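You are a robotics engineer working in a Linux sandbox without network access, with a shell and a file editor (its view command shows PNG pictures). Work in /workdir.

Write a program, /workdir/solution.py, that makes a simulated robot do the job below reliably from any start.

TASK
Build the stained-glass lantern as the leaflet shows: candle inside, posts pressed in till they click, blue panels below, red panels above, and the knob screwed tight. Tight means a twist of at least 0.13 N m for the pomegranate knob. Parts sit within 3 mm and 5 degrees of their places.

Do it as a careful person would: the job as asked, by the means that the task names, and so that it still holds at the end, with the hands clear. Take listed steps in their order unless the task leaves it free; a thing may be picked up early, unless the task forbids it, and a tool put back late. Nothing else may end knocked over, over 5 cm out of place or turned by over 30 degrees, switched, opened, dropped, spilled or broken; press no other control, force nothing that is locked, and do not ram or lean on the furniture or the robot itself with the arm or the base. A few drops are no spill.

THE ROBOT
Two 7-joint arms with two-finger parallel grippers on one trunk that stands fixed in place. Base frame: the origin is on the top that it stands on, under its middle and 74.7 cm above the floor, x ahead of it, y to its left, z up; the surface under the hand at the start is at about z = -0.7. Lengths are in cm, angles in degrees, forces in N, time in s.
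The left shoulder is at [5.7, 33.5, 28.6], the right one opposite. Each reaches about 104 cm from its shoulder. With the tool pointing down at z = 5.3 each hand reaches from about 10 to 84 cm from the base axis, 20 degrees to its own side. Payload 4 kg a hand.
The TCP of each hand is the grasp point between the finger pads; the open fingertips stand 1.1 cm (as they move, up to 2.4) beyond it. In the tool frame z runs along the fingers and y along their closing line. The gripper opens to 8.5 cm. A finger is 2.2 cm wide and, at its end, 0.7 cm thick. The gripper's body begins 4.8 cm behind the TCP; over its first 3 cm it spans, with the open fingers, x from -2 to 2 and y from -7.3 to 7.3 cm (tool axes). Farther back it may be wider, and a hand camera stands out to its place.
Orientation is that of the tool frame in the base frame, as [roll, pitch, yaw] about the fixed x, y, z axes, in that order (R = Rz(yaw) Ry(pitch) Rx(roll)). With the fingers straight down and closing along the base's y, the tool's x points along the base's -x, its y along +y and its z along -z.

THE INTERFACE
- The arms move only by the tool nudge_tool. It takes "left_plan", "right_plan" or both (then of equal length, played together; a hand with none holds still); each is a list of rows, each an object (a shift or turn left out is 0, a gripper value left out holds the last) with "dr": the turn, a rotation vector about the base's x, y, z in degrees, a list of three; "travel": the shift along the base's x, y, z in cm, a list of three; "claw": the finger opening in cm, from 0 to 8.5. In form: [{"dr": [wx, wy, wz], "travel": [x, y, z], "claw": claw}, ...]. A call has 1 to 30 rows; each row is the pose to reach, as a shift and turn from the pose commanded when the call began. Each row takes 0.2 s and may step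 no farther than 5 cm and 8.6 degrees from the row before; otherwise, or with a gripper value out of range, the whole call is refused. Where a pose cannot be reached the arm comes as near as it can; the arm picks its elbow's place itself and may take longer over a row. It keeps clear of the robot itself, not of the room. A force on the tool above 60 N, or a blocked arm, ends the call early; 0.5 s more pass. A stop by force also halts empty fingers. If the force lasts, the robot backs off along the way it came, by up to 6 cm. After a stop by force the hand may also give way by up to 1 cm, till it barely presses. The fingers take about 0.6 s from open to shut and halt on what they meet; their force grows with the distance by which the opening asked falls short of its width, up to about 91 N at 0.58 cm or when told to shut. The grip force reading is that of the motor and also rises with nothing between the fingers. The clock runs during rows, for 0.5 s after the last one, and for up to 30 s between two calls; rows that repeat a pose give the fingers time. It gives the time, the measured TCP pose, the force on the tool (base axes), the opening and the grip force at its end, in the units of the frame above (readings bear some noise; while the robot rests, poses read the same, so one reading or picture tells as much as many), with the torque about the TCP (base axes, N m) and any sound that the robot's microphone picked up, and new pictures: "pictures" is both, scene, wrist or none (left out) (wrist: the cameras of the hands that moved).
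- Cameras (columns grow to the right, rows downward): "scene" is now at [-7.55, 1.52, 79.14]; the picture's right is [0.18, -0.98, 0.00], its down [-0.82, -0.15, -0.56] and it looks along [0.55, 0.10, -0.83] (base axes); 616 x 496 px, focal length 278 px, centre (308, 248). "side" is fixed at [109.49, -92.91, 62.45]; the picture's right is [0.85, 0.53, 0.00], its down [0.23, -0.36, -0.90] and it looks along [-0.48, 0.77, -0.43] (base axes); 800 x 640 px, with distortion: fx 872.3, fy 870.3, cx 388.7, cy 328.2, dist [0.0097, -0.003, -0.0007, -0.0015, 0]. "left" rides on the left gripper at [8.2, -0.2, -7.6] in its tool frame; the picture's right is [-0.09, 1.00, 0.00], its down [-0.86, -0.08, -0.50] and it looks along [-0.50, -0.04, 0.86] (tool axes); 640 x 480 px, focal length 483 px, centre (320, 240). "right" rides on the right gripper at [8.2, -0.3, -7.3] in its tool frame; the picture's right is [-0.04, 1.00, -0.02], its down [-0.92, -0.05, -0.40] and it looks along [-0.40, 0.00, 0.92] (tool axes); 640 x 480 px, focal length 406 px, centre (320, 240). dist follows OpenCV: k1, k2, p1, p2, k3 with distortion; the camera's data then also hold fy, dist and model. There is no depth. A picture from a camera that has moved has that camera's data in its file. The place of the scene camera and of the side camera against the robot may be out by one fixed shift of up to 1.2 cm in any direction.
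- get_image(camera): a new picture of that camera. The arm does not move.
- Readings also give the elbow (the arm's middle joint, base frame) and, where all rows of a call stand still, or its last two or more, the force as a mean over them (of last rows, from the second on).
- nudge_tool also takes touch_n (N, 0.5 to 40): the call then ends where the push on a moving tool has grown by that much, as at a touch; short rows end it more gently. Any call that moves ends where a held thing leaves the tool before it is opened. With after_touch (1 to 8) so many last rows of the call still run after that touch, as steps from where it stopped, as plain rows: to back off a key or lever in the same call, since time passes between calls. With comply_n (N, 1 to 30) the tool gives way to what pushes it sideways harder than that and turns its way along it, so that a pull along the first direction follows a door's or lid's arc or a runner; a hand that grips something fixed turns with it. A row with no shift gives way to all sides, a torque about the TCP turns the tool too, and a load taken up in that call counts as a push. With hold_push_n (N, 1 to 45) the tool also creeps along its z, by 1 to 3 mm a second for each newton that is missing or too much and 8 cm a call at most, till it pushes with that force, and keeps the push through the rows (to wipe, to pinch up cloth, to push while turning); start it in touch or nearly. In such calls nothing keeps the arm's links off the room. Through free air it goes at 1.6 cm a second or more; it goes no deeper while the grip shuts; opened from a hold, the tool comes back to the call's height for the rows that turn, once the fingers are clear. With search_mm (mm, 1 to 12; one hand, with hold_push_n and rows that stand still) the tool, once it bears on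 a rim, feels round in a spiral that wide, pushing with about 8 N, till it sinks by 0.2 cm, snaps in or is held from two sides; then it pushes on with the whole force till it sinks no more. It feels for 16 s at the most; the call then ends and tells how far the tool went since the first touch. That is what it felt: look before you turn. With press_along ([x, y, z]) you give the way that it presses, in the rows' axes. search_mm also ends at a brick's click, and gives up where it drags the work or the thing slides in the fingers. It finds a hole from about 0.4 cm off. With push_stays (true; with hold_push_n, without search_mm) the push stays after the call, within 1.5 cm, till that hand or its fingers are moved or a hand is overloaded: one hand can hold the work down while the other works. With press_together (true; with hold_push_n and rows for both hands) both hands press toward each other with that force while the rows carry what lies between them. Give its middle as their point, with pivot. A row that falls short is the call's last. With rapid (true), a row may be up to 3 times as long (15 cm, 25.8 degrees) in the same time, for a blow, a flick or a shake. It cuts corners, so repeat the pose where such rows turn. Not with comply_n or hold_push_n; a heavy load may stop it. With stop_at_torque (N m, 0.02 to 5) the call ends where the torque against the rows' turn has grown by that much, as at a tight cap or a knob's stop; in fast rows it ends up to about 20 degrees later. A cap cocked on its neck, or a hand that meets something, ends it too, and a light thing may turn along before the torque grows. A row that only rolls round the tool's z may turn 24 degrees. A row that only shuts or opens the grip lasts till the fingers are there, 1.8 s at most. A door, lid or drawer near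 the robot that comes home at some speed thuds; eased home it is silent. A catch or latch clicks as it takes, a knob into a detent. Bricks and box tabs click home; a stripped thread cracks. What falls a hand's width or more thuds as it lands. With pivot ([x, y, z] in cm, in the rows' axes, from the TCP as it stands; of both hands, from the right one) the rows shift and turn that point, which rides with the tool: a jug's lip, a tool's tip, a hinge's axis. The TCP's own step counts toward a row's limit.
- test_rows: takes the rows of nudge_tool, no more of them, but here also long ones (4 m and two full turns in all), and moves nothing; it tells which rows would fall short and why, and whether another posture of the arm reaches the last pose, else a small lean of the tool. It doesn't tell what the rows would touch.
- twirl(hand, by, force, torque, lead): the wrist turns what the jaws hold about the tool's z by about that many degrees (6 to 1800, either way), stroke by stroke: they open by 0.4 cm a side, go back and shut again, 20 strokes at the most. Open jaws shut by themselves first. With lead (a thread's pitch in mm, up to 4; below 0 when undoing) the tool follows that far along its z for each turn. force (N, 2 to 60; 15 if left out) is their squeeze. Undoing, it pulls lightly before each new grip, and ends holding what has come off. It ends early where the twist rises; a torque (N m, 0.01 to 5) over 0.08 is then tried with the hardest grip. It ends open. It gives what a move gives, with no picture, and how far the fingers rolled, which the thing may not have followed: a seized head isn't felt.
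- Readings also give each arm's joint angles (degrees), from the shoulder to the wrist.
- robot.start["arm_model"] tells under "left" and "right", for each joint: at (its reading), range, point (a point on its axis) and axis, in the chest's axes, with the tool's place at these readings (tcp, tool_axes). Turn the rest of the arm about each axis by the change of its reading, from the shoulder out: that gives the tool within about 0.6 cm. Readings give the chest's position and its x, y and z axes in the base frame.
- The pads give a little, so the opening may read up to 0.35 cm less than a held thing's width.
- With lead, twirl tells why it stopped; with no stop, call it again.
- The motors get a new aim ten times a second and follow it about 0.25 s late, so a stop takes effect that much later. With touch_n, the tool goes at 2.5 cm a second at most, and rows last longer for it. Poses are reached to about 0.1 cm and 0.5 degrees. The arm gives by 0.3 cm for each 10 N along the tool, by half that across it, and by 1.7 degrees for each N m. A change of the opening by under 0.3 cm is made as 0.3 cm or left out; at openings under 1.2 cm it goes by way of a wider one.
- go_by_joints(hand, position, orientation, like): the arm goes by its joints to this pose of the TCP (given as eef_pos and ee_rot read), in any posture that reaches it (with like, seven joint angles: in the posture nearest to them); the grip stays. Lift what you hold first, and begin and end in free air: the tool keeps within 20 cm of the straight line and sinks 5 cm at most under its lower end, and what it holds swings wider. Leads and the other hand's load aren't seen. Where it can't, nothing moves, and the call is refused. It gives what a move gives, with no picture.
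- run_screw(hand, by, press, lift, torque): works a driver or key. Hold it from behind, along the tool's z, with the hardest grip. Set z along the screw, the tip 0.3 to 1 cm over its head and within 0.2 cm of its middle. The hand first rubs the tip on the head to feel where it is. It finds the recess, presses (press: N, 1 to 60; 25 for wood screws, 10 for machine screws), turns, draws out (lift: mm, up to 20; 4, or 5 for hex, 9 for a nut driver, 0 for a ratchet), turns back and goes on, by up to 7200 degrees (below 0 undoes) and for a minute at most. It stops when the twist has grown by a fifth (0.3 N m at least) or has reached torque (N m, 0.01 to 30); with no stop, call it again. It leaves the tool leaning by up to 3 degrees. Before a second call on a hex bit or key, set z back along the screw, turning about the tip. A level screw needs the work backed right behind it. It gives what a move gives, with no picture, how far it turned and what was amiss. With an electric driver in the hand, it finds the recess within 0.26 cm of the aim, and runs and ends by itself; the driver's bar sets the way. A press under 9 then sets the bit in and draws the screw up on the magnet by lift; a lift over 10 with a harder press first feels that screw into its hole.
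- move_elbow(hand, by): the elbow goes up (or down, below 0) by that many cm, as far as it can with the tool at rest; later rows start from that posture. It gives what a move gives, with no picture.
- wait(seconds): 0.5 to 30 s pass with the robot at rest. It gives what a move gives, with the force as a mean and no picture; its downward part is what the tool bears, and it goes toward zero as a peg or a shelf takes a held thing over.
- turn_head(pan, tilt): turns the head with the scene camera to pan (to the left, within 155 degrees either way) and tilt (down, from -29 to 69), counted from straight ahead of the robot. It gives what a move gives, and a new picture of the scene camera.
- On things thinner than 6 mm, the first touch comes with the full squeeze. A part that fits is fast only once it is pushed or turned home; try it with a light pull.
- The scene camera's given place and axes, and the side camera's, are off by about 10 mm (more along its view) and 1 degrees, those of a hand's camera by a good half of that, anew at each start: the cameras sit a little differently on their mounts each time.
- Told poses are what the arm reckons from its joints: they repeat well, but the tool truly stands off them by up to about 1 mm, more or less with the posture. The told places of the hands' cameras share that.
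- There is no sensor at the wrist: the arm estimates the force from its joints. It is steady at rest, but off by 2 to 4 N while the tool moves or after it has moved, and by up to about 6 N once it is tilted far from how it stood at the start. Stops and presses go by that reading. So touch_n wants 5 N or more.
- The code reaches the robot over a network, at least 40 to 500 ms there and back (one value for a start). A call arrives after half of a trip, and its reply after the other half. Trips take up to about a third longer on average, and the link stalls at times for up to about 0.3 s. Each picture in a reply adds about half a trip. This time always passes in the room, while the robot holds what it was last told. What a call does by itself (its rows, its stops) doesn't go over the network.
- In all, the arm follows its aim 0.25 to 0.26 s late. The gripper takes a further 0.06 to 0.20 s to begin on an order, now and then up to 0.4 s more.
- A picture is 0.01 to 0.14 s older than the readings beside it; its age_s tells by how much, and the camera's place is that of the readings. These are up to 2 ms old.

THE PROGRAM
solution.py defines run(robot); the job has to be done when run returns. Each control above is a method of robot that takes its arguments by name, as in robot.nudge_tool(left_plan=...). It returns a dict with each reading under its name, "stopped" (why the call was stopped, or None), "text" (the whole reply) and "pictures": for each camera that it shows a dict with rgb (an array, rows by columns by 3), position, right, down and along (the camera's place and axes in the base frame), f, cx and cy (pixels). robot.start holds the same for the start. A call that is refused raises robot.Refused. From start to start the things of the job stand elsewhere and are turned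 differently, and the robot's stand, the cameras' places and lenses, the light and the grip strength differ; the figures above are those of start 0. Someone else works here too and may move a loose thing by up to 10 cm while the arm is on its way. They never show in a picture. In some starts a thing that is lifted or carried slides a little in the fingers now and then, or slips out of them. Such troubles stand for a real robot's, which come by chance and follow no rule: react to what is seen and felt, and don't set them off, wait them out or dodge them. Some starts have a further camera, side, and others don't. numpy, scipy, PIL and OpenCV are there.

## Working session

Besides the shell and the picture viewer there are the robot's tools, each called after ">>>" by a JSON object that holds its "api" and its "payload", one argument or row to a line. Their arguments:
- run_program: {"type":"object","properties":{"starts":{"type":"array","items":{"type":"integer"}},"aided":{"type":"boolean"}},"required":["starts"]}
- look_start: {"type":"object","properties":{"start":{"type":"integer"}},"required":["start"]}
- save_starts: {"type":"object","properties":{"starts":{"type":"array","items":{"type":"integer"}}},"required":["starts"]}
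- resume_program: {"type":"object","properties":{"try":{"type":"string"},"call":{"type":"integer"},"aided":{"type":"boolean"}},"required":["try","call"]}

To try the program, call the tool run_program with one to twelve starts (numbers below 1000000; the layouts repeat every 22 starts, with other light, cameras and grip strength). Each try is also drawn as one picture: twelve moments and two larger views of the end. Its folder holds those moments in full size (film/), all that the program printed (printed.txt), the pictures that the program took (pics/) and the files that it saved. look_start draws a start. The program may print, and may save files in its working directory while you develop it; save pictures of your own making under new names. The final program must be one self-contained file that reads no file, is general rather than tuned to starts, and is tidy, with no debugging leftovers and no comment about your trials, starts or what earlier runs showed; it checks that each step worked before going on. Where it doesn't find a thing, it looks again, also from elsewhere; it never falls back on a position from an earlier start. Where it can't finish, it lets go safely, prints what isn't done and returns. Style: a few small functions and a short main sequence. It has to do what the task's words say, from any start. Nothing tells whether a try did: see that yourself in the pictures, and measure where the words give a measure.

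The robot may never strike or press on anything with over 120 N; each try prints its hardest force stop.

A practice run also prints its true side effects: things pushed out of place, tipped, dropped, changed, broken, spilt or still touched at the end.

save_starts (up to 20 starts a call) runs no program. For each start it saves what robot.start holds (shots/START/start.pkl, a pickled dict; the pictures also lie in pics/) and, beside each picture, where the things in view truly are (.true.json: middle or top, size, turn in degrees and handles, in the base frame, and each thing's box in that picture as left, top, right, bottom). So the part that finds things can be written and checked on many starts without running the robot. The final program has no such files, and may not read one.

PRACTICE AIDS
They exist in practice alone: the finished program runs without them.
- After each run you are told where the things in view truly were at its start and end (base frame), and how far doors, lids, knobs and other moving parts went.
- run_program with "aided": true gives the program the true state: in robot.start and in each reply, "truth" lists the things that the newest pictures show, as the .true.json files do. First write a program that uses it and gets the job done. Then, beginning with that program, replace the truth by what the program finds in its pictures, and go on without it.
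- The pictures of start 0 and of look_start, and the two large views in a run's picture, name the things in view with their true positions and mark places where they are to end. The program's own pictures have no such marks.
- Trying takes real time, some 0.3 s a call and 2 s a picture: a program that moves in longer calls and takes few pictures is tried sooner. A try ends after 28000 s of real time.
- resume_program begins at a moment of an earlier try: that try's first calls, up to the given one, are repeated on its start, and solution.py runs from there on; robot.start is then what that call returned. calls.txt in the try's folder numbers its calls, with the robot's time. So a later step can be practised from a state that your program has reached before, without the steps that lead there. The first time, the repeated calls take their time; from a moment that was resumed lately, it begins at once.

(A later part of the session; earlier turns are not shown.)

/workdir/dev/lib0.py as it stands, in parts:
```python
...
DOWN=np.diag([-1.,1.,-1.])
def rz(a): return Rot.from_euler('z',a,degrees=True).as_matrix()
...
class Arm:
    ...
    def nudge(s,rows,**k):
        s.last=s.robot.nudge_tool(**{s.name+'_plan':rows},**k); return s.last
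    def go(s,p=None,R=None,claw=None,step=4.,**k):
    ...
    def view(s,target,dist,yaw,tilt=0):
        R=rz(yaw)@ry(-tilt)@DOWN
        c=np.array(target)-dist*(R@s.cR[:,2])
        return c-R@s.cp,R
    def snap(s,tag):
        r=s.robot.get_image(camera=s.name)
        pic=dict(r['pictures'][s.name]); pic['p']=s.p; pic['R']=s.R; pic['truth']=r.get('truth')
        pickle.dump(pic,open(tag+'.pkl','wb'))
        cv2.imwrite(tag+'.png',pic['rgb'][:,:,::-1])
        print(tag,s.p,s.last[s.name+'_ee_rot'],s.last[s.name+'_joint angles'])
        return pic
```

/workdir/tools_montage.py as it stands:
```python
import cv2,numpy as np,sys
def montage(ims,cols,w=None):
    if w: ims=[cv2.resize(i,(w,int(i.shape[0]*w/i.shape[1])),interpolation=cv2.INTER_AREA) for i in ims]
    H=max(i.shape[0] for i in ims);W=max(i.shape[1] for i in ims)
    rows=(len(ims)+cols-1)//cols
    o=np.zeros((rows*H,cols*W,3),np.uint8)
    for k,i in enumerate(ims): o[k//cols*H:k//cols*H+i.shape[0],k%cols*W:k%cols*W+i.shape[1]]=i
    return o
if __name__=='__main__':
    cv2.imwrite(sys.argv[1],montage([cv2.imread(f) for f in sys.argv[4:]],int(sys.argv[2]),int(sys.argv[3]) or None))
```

View /workdir/tmp/a.png

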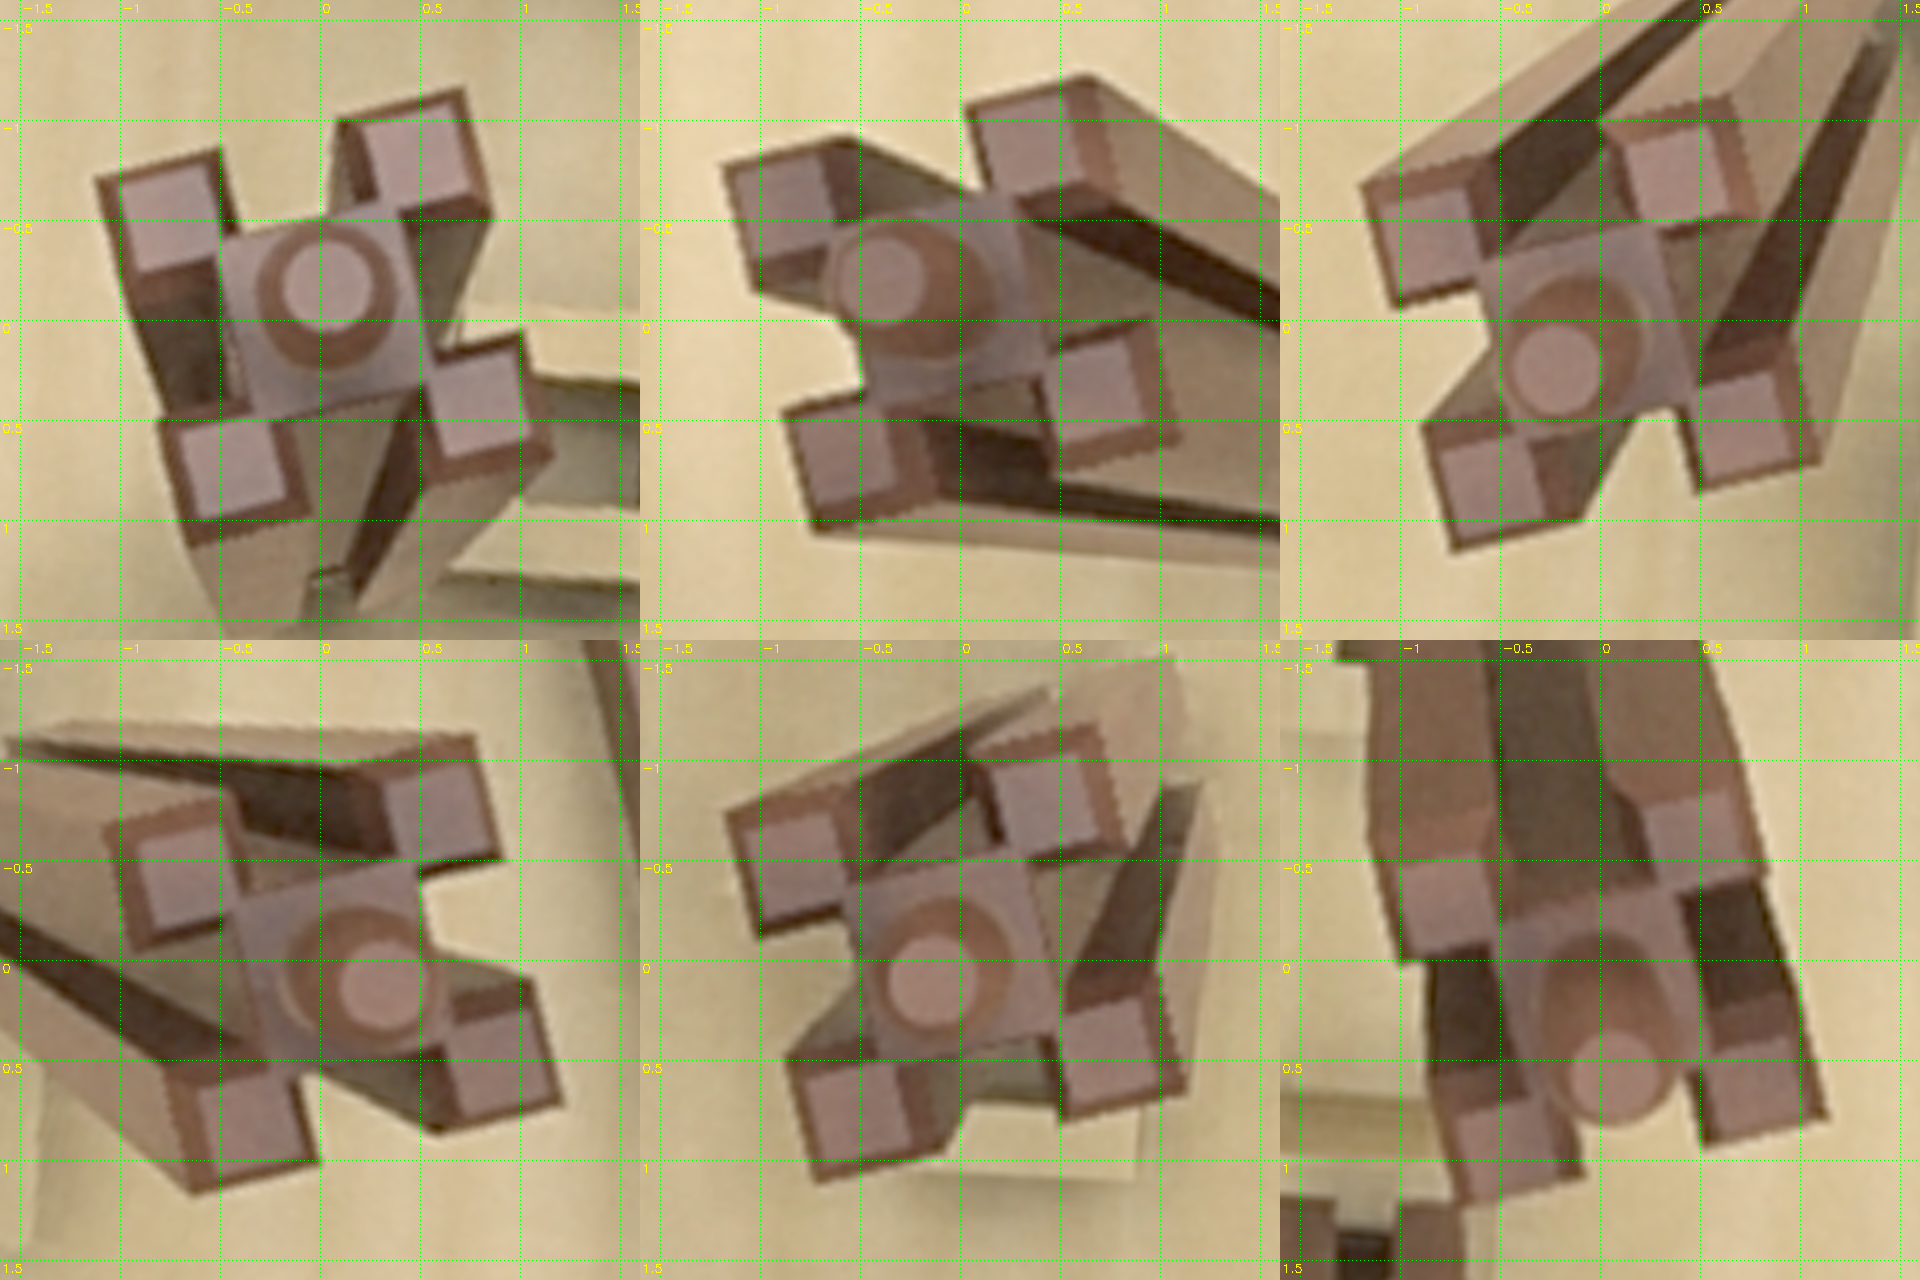

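```bash
cd /workdir; cat > dev/ex3.py <<'E'
def brief(a,tag=''):
    r=a.last;n=a.name
    extra=[l for l in r['text'].split('\n') if not l.startswith(('left','right','chest','head','time'))]
    print(tag,r['time_s'],r[n+'_eef_pos'],r[n+'_ee_rot'],'F',r[n+'_wrist_force'],'M',r[n+'_moment'],'w',r[n+'_grip_width'],r[n+'_gripper_force'],extra)
def fine(a,p,R,n=3,**k):
    for i in range(n):
        a.go(p,R,**k); print('  err',np.round(a.p-p,2),np.round(Rot.from_matrix(a.R@R.T).as_rotvec(degrees=True),2))
def run(robot):
    L,R=Arm(robot,'left'),Arm(robot,'right')
    R.go([40,-30,32],rz(-150)@DOWN)
    R.go([40,-25,32],rz(-270)@DOWN)
    G=rz(76.6)@DOWN
    L.go([47,35.37,28],G,claw=3.2)
    fine(L,[47,35.37,21],G,4); L.snap('pre')
    L.go([47,35.37,15.3],G,step=1); brief(L)
    L.go(claw=0); brief(L,'shut'); L.snap('held0')
    L.go(L.p+[0,0,19],step=2); brief(L,'up'); L.snap('held1')
    L.go([45,0,42],rz(90)@DOWN); L.snap('held2')
    for k,(t,d,yaw,tilt) in enumerate([([45,0,34],26,-270,45),([45,0,27.5],17,-270,50),([45,0,27.5],17,-290,60)]):
        R.go(*R.view(t,d,yaw,tilt)); R.snap(f'side{k}')
    R.go(*R.view([45,0,48],30,-270,60)); R.snap('grip0')
    L.go([45,0,42],rz(180)@DOWN); R.snap('grip1')
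    R.go([40,-30,32],rz(-270)@DOWN)
    G=rz(125)@DOWN
    S=np.array([57.343,6.757,2.06])+rz(34.8)@np.array([-4.92,4.92,0])
    L.go(S+[0,0,22],G)
    fine(L,S+[0,0,16.2],G); L.snap('above')
    L.go(S+[0,0,13],G,step=.3,touch_n=6); brief(L,'touch'); print(L.last['text'],[k for k in L.last])
    for i in range(8):
        L.nudge([dict(travel=[0,0,-.15])]*3); brief(L,'push')
        if L.last['left_wrist_force'][2]>35: break
    L.snap('in')
    L.nudge([dict(travel=[0,0,.03*L.last['left_wrist_force'][2]])]*3); brief(L,'relax')
    L.go(claw=3.2); brief(L)
    L.go(L.p+[0,0,8]); L.snap('out')
E
cat dev/lib0.py dev/ex3.py > solution.py
```

```text
(no output)
```

>>> {"api": "run_program", "payload": {
  "starts": [0]
}}

```text
start 0: the program ran to its end; ended at 63 s after 45 calls; force stops 0; side effects: none; picture: runs/006_start0/film.png
truly, at the start (base frame, cm): lantern base middle [57.4, 6.8, 0.7], turned 35.0 degrees; lantern candle middle [30.4, 42.4, 1.7], turned -156.0 degrees; blue lattice panel middle [64.3, -15.7, 3.3], turned -88.0 degrees; red lattice panel middle [48.7, -25.9, 3.3], turned 82.0 degrees; cross rail middle [43.3, -12.1, 0.6], turned -54.0 degrees; blue lattice panel middle [59.4, -14.3, 3.3], turned -100.0 degrees; red lattice panel middle [61.5, -26.4, 3.3], turned -94.0 degrees; cross rail middle [25.4, -21.5, -0.1], turned 96.0 degrees; blue lattice panel middle [64.3, -28.3, 3.3], turned 82.0 degrees; red lattice panel middle [50.5, -13.3, 3.3], turned -98.0 degrees; cross rail middle [32.6, -11.0, -0.1], turned 95.0 degrees; blue lattice panel middle [51.7, -28.2, 3.3], turned -96.0 degrees; red lattice panel middle [55.5, -15.8, 3.3], turned -98.0 degrees; cross rail middle [30.0, -23.4, -0.1], turned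 112.0 degrees; top frame middle [59.3, 33.9, 0.7], turned -14.0 degrees; lantern roof middle [61.8, 52.6, 2.8], turned 136.0 degrees
truly, at the end (base frame, cm): lantern base middle [57.3, 6.8, 0.7], turned 35.0 degrees; lantern candle middle [30.4, 42.4, 1.7], turned -156.0 degrees; blue lattice panel middle [64.3, -15.7, 3.3], turned -88.0 degrees; red lattice panel middle [48.7, -25.9, 3.3], turned 82.0 degrees; cross rail middle [43.3, -12.1, 0.6], turned -54.0 degrees; blue lattice panel middle [59.4, -14.3, 3.3], turned -100.0 degrees; red lattice panel middle [61.5, -26.4, 3.3], turned -94.0 degrees; cross rail middle [25.4, -21.5, -0.1], turned 96.0 degrees; blue lattice panel middle [64.3, -28.3, 3.3], turned 82.0 degrees; red lattice panel middle [50.5, -13.3, 3.3], turned -98.0 degrees; cross rail middle [32.6, -11.0, -0.1], turned 95.0 degrees; blue lattice panel middle [51.7, -28.2, 3.3], turned -96.0 degrees; red lattice panel middle [55.5, -15.8, 3.3], turned -98.0 degrees; cross rail middle [30.0, -23.4, -0.1], turned 112.0 degrees; top frame middle [59.3, 33.9, 0.7], turned -14.0 degrees; lantern roof middle [61.8, 52.6, 2.8], turned 136.0 degrees
grip_width: 1.88
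left_gripper_force: 91.0
left_joint angles: [8.2, 40.3, -36.3, 84.8, 25.2, 63.5, 5.4]
left_elbow: [32.7, 29.8, 60.91]
right_eef_pos: [40.02, -30.05, 32.05]
right_ee_rot: [-179.8, 0.4, -89.7]
right_wrist_force: [3.1, -0.4, -0.7]
right_moment: [-0.09, 0.63, 0.09]
right_grip_width: 8.53
right_gripper_force: 0.1
right_joint angles: [0.7, 4.9, -4.1, 99.0, 0.0, 75.9, -94.5]
right_elbow: [9.5, -33.52, 70.5]
left joints allow a turn about the tool's z of: [200.0, -250.0]
chest position: [-0.01, 0.01, 28.6]
chest axes: [[1.0, 0.0, 0.0], [0.0, 1.0, 0.0], [0.0, 0.0, 1.0]]
head pan, tilt: [10.2, 56.3]
heard: snap
stopped in row 10 (left hand): the force on the tool changed by as much as was asked; the commanded pose now lies on the row's line, as far along as the tool got ['stopped', 'text', 'time_s', 'left_eef_pos', 'left_ee_rot', 'left_wrist_force', 'left_moment', 'left_grip_width', 'left_gripper_force', 'left_joint angles', 'left_elbow', 'right_eef_pos', 'right_ee_rot', 'right_wrist_force', 'right_moment', 'right_grip_width', 'right_gripper_force', 'right_joint angles', 'right_elbow', "left joints allow a turn about the tool's z of", 'chest position', 'chest axes', 'head pan, tilt', 'heard', 'stopped in row 10 (left hand)', 'pictures']
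push 49.6 [50.48, 8.0, 16.06] [179.8, 0.2, -54.7] F [-0.9, 0.3, -0.1] M [-0.01, -0.05, -0.16] w 1.88 90.5 []
push 50.9 [50.49, 7.99, 16.06] [179.8, 0.2, -54.7] F [-1.7, 0.6, 3.7] M [0.0, -0.01, -0.17] w 1.88 90.8 []
push 52.1 [50.49, 7.99, 16.06] [179.8, 0.2, -54.7] F [-1.9, 1.0, 5.6] M [0.03, 0.03, -0.16] w 1.88 90.6 []
push 53.4 [50.5, 7.98, 16.06] [179.8, 0.2, -54.7] F [-2.7, 1.4, 9.0] M [0.06, 0.08, -0.16] w 1.88 90.6 []
push 54.6 [50.5, 7.98, 16.06] [179.9, 0.3, -54.7] F [-3.1, 1.7, 10.8] M [0.08, 0.13, -0.17] w 1.88 90.0 []
push 55.8 [50.51, 7.97, 16.06] [179.9, 0.3, -54.8] F [-3.9, 2.5, 14.5] M [0.1, 0.17, -0.19] w 1.88 90.6 []
push 57.1 [50.51, 7.97, 16.06] [179.9, 0.3, -54.8] F [-4.3, 2.9, 16.2] M [0.08, 0.2, -0.21] w 1.88 90.5 []
push 58.3 [50.49, 7.98, 16.06] [179.9, 0.2, -54.9] F [-5.1, 3.7, 20.0] M [0.21, 0.41, -0.19] w 1.88 90.9 []
in [50.49  7.98 16.06] [179.9, 0.2, -54.9] [8.3, 40.3, -36.2, 84.8, 25.2, 63.4, 5.5]
relax 59.8 [50.47, 8.0, 16.06] [180.0, 0.0, -54.9] F [-3.1, 2.2, 9.4] M [0.12, 0.19, -0.18] w 1.88 90.6 []
 61.5 [50.48, 8.0, 16.05] [179.9, 0.1, -54.9] F [-0.7, 0.2, 0.7] M [0.06, 0.0, -0.07] w 3.25 0.0 []
out [50.45  8.01 23.64] [179.9, 0.0, -54.9] [7.8, 35.6, -37.7, 77.7, 21.7, 74.0, 8.7]
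```

```bash
cd /workdir/runs/006_start0; head -32 printed.txt | cut -c1-400; python3 ../../tools_montage.py ../../tmp/a.png 3 0 held0.png held2.png above.png side0.png side1.png side2.png grip0.png grip1.png out.png
```

```text
  err [-0.01 -0.11 -0.08] [ 0.02  0.1  -0.3 ]
  err [0.11 0.04 0.1 ] [ 0.15 -0.24  0.1 ]
  err [-0.09 -0.02 -0.06] [-0.29  0.07  0.  ]
  err [ 0.08 -0.01 -0.02] [-0.29  0.07  0.  ]
pre [47.08 35.36 20.98] [-180.0, -0.3, -103.4] [-36.1, 26.9, -46.4, 100.2, 21.4, 62.3, 85.9]
 18.0 [46.9, 35.38, 15.3] [179.9, 0.2, -103.4] F [-1.3, 0.6, 3.0] M [-0.1, -0.13, -0.05] w 3.15 0.1 []
shut 19.4 [46.91, 35.39, 15.33] [179.9, 0.2, -103.4] F [-1.0, 0.6, 3.4] M [-0.09, -0.14, -0.04] w 1.88 91.3 []
held0 [46.91 35.39 15.33] [179.9, 0.2, -103.4] [-33.7, 31.6, -44.1, 105.7, 27.2, 53.8, 80.6]
up 22.5 [46.93, 35.45, 34.33] [180.0, 0.3, -103.4] F [0.1, 0.7, 0.8] M [0.0, 0.01, -0.02] w 1.88 90.7 []
held1 [46.93 35.45 34.33] [180.0, 0.3, -103.4] [-38.4, 19.8, -50.1, 83.1, 15.5, 84.1, 91.8]
held2 [44.99 -0.06 42.02] [-179.8, 0.1, -90.0] [23.0, 34.4, -44.0, 45.4, 24.5, 106.9, 36.0]
side0 [ 44.66 -13.22  44.25] [179.8, 45.0, -89.9] [-6.5, 10.6, -3.9, 86.4, -44.3, 87.0, -83.2]
side1 [44.58 -5.54 33.84] [179.9, 50.0, -90.3] [-1.2, 15.9, -8.3, 103.6, -53.7, 65.8, -71.2]
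side2 [42.5  -5.96 32.91] [-179.9, 60.0, -109.9] [-4.8, 7.0, -9.3, 127.5, -81.5, 51.9, -54.9]
grip0 [ 44.57 -19.35  54.86] [-179.9, 59.8, -89.9] [-18.3, 12.7, 0.9, 75.9, -58.9, 107.1, -81.3]
grip1 [ 44.57 -19.35  54.86] [-179.9, 59.8, -89.9] [-18.3, 12.7, 0.9, 75.9, -58.9, 107.1, -81.3]
  err [-0.01  0.03  0.02] [-0.25 -0.17 -0.1 ]
  err [ 0.01 -0.1   0.02] [ 0.25 -0.19 -0.1 ]
  err [0.06 0.05 0.03] [-0.12  0.16  0.3 ]
above [50.56  8.04 18.29] [179.8, 0.0, -54.7] [8.3, 38.6, -36.0, 83.0, 23.5, 66.2, 6.8]
STOP stopped in row 10 (left hand): the force on the tool changed by as much as was asked; the commanded pose now lies on the row's line, as far along as the tool got
touch 48.4 [50.49, 8.0, 16.06] [179.8, 0.2, -54.7] F [-0.9, 0.5, -1.4] M [-0.03, -0.07, -0.16] w 1.88 91.0 ['heard: snap', "stopped in row 10 (left hand): the force on the tool changed by as much as was asked; the commanded pose now lies on the row's line, as far along as the tool got"]
time_s: 48.4
left_eef_pos: [50.49, 8.0, 16.06]
left_ee_rot: [179.8, 0.2, -54.7]
left_wrist_force: [-0.9, 0.5, -1.4]
left_moment: [-0.03, -0.07, -0.16]
left_grip_width: 1.88
left_gripper_force: 91.0
left_joint angles: [8.2, 40.3, -36.3, 84.8, 25.2, 63.5, 5.4]
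left_elbow: [32.7, 29.8, 60.91]
right_eef_pos: [40.02, -30.05, 32.05]
```

View /workdir/tmp/a.png

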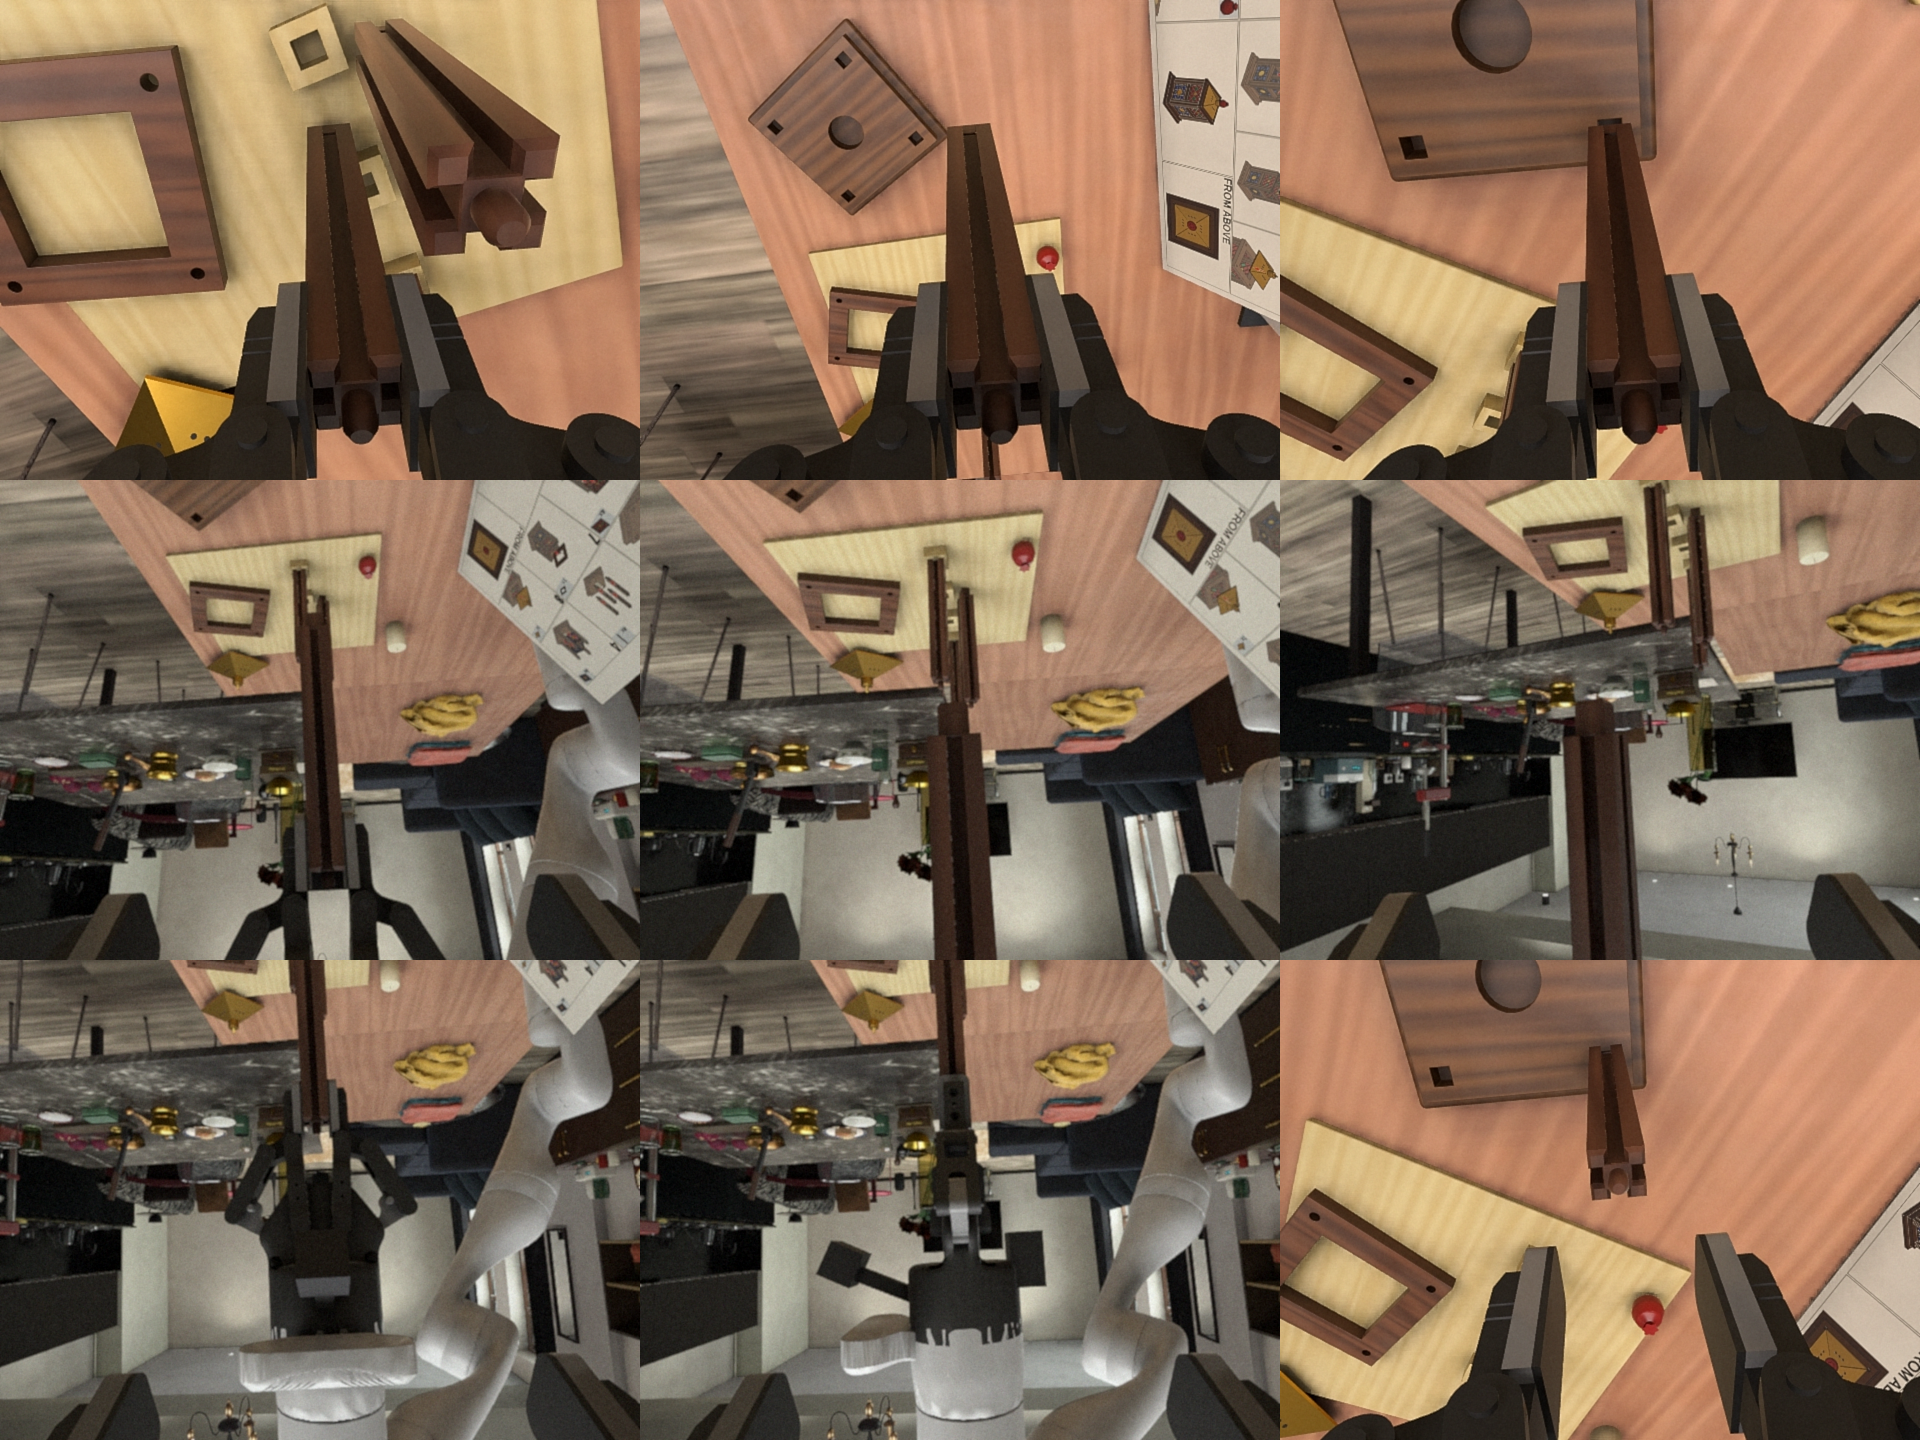

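```bash
cd /workdir; cat > dev/ex4.py <<'E'
def brief(a,tag=''):
    r=a.last;n=a.name
    extra=[l[:150] for l in r['text'].split('\n') if not l.startswith(('left','right','chest','head','time'))]
    print(tag,r['time_s'],r[n+'_eef_pos'],r[n+'_ee_rot'],'F',r[n+'_wrist_force'],'M',r[n+'_moment'],'w',r[n+'_grip_width'],r[n+'_gripper_force'],extra)
def run(robot):
    L,R=Arm(robot,'left'),Arm(robot,'right')
    cp,cR=L.p,L.R
    def mv(d,w=(0,0,0),n=1,hold=0,**k):
        nonlocal cp,cR
        d=np.array(d,float);w=np.array(w,float)
        rows=[dict(travel=(d*i/n).tolist(),dr=(w*i/n).tolist(),**k) for i in range(1,n+1)]
        L.nudge(rows+rows[-1:]*hold)
        cp=cp+d;cR=Rot.from_rotvec(w,degrees=True).as_matrix()@cR
        print(d,w,hold,'err',np.round(L.p-cp,2),np.round(Rot.from_matrix(L.R@cR.T).as_rotvec(degrees=True),2),L.last['left_wrist_force'])
    mv([0,-10,0],[0,0,60],8)
    for i in range(3): mv([0,0,0])
    for d in (.02,.05,.1,.3,1):
        for i in range(4): mv([d,0,0])
        for i in range(4): mv([-d,0,0])
    for d in (.1,.3,1):
        for i in range(4): mv([0,0,0],[d,0,0])
        for i in range(4): mv([0,0,0],[-d,0,0])
    for i in range(4): mv([0,0,-2],hold=2)
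    for i in range(4): mv([0,0,2],hold=2)
    mv([0,0,0],claw=0)
    mv(np.array([42,10,3])-cp,n=10)
    for i in range(12): mv([0,0,-.2],hold=2)
    for i in range(3): mv([0,0,0],hold=5)
    for i in range(10): mv([0,0,.2],hold=2)
    for i in range(3): mv([0,0,2],hold=2)
E
cat dev/lib0.py dev/ex4.py > solution.py
```

```text
(no output)
```

>>> {"api": "run_program", "payload": {
  "starts": [0]
}}

```text
start 0: the program ran to its end; ended at 109 s after 106 calls; force stops 0; side effects: none; picture: runs/007_start0/film.png
truly, at the start (base frame, cm): lantern base middle [57.4, 6.8, 0.7], turned 35.0 degrees; lantern candle middle [30.4, 42.4, 1.7], turned -156.0 degrees; blue lattice panel middle [64.3, -15.7, 3.3], turned -88.0 degrees; red lattice panel middle [48.7, -25.9, 3.3], turned 82.0 degrees; cross rail middle [43.3, -12.1, 0.6], turned -54.0 degrees; blue lattice panel middle [59.4, -14.3, 3.3], turned -100.0 degrees; red lattice panel middle [61.5, -26.4, 3.3], turned -94.0 degrees; cross rail middle [25.4, -21.5, -0.1], turned 96.0 degrees; blue lattice panel middle [64.3, -28.3, 3.3], turned 82.0 degrees; red lattice panel middle [50.5, -13.3, 3.3], turned -98.0 degrees; cross rail middle [32.6, -11.0, -0.1], turned 95.0 degrees; blue lattice panel middle [51.7, -28.2, 3.3], turned -96.0 degrees; red lattice panel middle [55.5, -15.8, 3.3], turned -98.0 degrees; cross rail middle [30.0, -23.4, -0.1], turned 112.0 degrees; top frame middle [59.3, 33.9, 0.7], turned -14.0 degrees; lantern roof middle [61.8, 52.6, 2.8], turned 136.0 degrees
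truly, at the end (base frame, cm): lantern base middle [57.4, 6.8, 0.7], turned 35.0 degrees; lantern candle middle [30.4, 42.4, 1.7], turned -156.0 degrees; blue lattice panel middle [64.3, -15.7, 3.3], turned -88.0 degrees; red lattice panel middle [48.7, -25.9, 3.3], turned 82.0 degrees; cross rail middle [43.3, -12.1, 0.6], turned -54.0 degrees; blue lattice panel middle [59.4, -14.3, 3.3], turned -100.0 degrees; red lattice panel middle [61.5, -26.4, 3.3], turned -94.0 degrees; cross rail middle [25.4, -21.5, -0.1], turned 96.0 degrees; blue lattice panel middle [64.3, -28.3, 3.3], turned 82.0 degrees; red lattice panel middle [50.5, -13.3, 3.3], turned -98.0 degrees; cross rail middle [32.6, -11.0, -0.1], turned 95.0 degrees; blue lattice panel middle [51.7, -28.2, 3.3], turned -96.0 degrees; red lattice panel middle [55.5, -15.8, 3.3], turned -98.0 degrees; cross rail middle [30.0, -23.4, -0.1], turned 112.0 degrees; top frame middle [59.3, 33.9, 0.7], turned -14.0 degrees; lantern roof middle [61.8, 52.6, 2.8], turned 136.0 degrees
1 -0.04] [ 0.22 -0.01  0.  ] [-1.7, 0.1, 1.0]
[ 0.   0.  -0.2] [0. 0. 0.] 2 err [0.01 0.02 0.03] [ 0.17 -0.1   0.  ] [-1.0, -0.4, 0.6]
[ 0.   0.  -0.2] [0. 0. 0.] 2 err [-0.02  0.02  0.  ] [ 0.17 -0.1   0.  ] [-0.9, 0.1, 1.3]
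[ 0.   0.  -0.2] [0. 0. 0.] 2 err [ 0.01  0.02 -0.04] [ 0.17 -0.1   0.  ] [-0.9, 0.5, 1.1]
[ 0.   0.  -0.2] [0. 0. 0.] 2 err [ 0.01  0.01 -0.03] [ 0.17 -0.1   0.  ] [-1.6, -0.6, 1.7]
[ 0.   0.  -0.2] [0. 0. 0.] 2 err [ 0.    0.01 -0.02] [ 0.17 -0.1   0.  ] [-1.8, -0.6, 0.6]
[ 0.   0.  -0.2] [0. 0. 0.] 2 err [-0.04  0.02 -0.03] [ 0.17 -0.1   0.  ] [-1.4, 0.0, -0.2]
[ 0.   0.  -0.2] [0. 0. 0.] 2 err [0.03 0.02 0.06] [ 0.17 -0.1   0.  ] [-0.9, 0.2, 3.8]
[ 0.   0.  -0.2] [0. 0. 0.] 2 err [0.03 0.02 0.26] [ 0.09 -0.05  0.  ] [-2.2, 0.9, 8.6]
[ 0.   0.  -0.2] [0. 0. 0.] 2 err [0.03 0.02 0.46] [-0.  -0.  -0.1] [-3.3, 1.7, 13.3]
[ 0.   0.  -0.2] [0. 0. 0.] 2 err [0.03 0.02 0.65] [ 0.09 -0.05 -0.1 ] [-4.4, 2.5, 18.0]
[ 0.   0.  -0.2] [0. 0. 0.] 2 err [0.03 0.02 0.85] [ 0.09 -0.05 -0.1 ] [-5.3, 3.3, 22.4]
[ 0.   0.  -0.2] [0. 0. 0.] 2 err [0.03 0.02 1.05] [ 0.04 -0.14 -0.1 ] [-6.2, 4.0, 26.8]
[0. 0. 0.] [0. 0. 0.] 5 err [0.03 0.02 1.05] [ 0.04 -0.14 -0.1 ] [-6.1, 4.1, 26.9]
[0. 0. 0.] [0. 0. 0.] 5 err [0.03 0.02 1.05] [ 0.04 -0.14 -0.1 ] [-6.1, 4.1, 26.9]
[0. 0. 0.] [0. 0. 0.] 5 err [0.03 0.02 1.05] [ 0.04 -0.14 -0.1 ] [-6.2, 4.1, 26.9]
[0.  0.  0.2] [0. 0. 0.] 2 err [0.04 0.02 0.85] [ 0.09 -0.05 -0.1 ] [-5.3, 3.3, 22.4]
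[0.  0.  0.2] [0. 0. 0.] 2 err [0.04 0.02 0.65] [ 0.09 -0.05 -0.1 ] [-4.3, 2.6, 17.9]
[0.  0.  0.2] [0. 0. 0.] 2 err [0.04 0.02 0.46] [ 0.09 -0.05 -0.1 ] [-3.4, 1.8, 13.4]
[0.  0.  0.2] [0. 0. 0.] 2 err [0.04 0.02 0.26] [ 0.09 -0.05 -0.1 ] [-2.4, 1.1, 8.9]
[0.  0.  0.2] [0. 0. 0.] 2 err [0.04 0.02 0.06] [ 0.09 -0.05  0.  ] [-1.3, 0.2, 4.4]
[0.  0.  0.2] [0. 0. 0.] 2 err [ 0.02  0.02 -0.04] [ 0.17 -0.1   0.  ] [-1.3, -0.8, 1.7]
[0.  0.  0.2] [0. 0. 0.] 2 err [ 0.04  0.02 -0.03] [ 0.17 -0.1   0.  ] [-0.9, -0.6, 0.9]
[0.  0.  0.2] [0. 0. 0.] 2 err [ 0.    0.01 -0.02] [ 0.17 -0.1   0.  ] [-1.1, -0.1, 0.5]
[0.  0.  0.2] [0. 0. 0.] 2 err [ 0.02  0.   -0.03] [ 0.17 -0.1   0.  ] [-1.9, 0.1, 0.9]
[0.  0.  0.2] [0. 0. 0.] 2 err [ 0.01 -0.01  0.  ] [ 0.17 -0.1   0.  ] [-0.5, -0.3, 1.1]
[0. 0. 2.] [0. 0. 0.] 2 err [-0.01  0.   -0.01] [ 0.17 -0.1   0.  ] [-1.6, -0.6, 2.1]
[0. 0. 2.] [0. 0. 0.] 2 err [-0.05 -0.02  0.01] [ 0.17 -0.1   0.  ] [-1.6, 1.3, 0.5]
[0. 0. 2.] [0. 0. 0.] 2 err [-0.01 -0.03  0.  ] [ 0.17 -0.1   0.  ] [-1.5, -1.5, 0.0]
```

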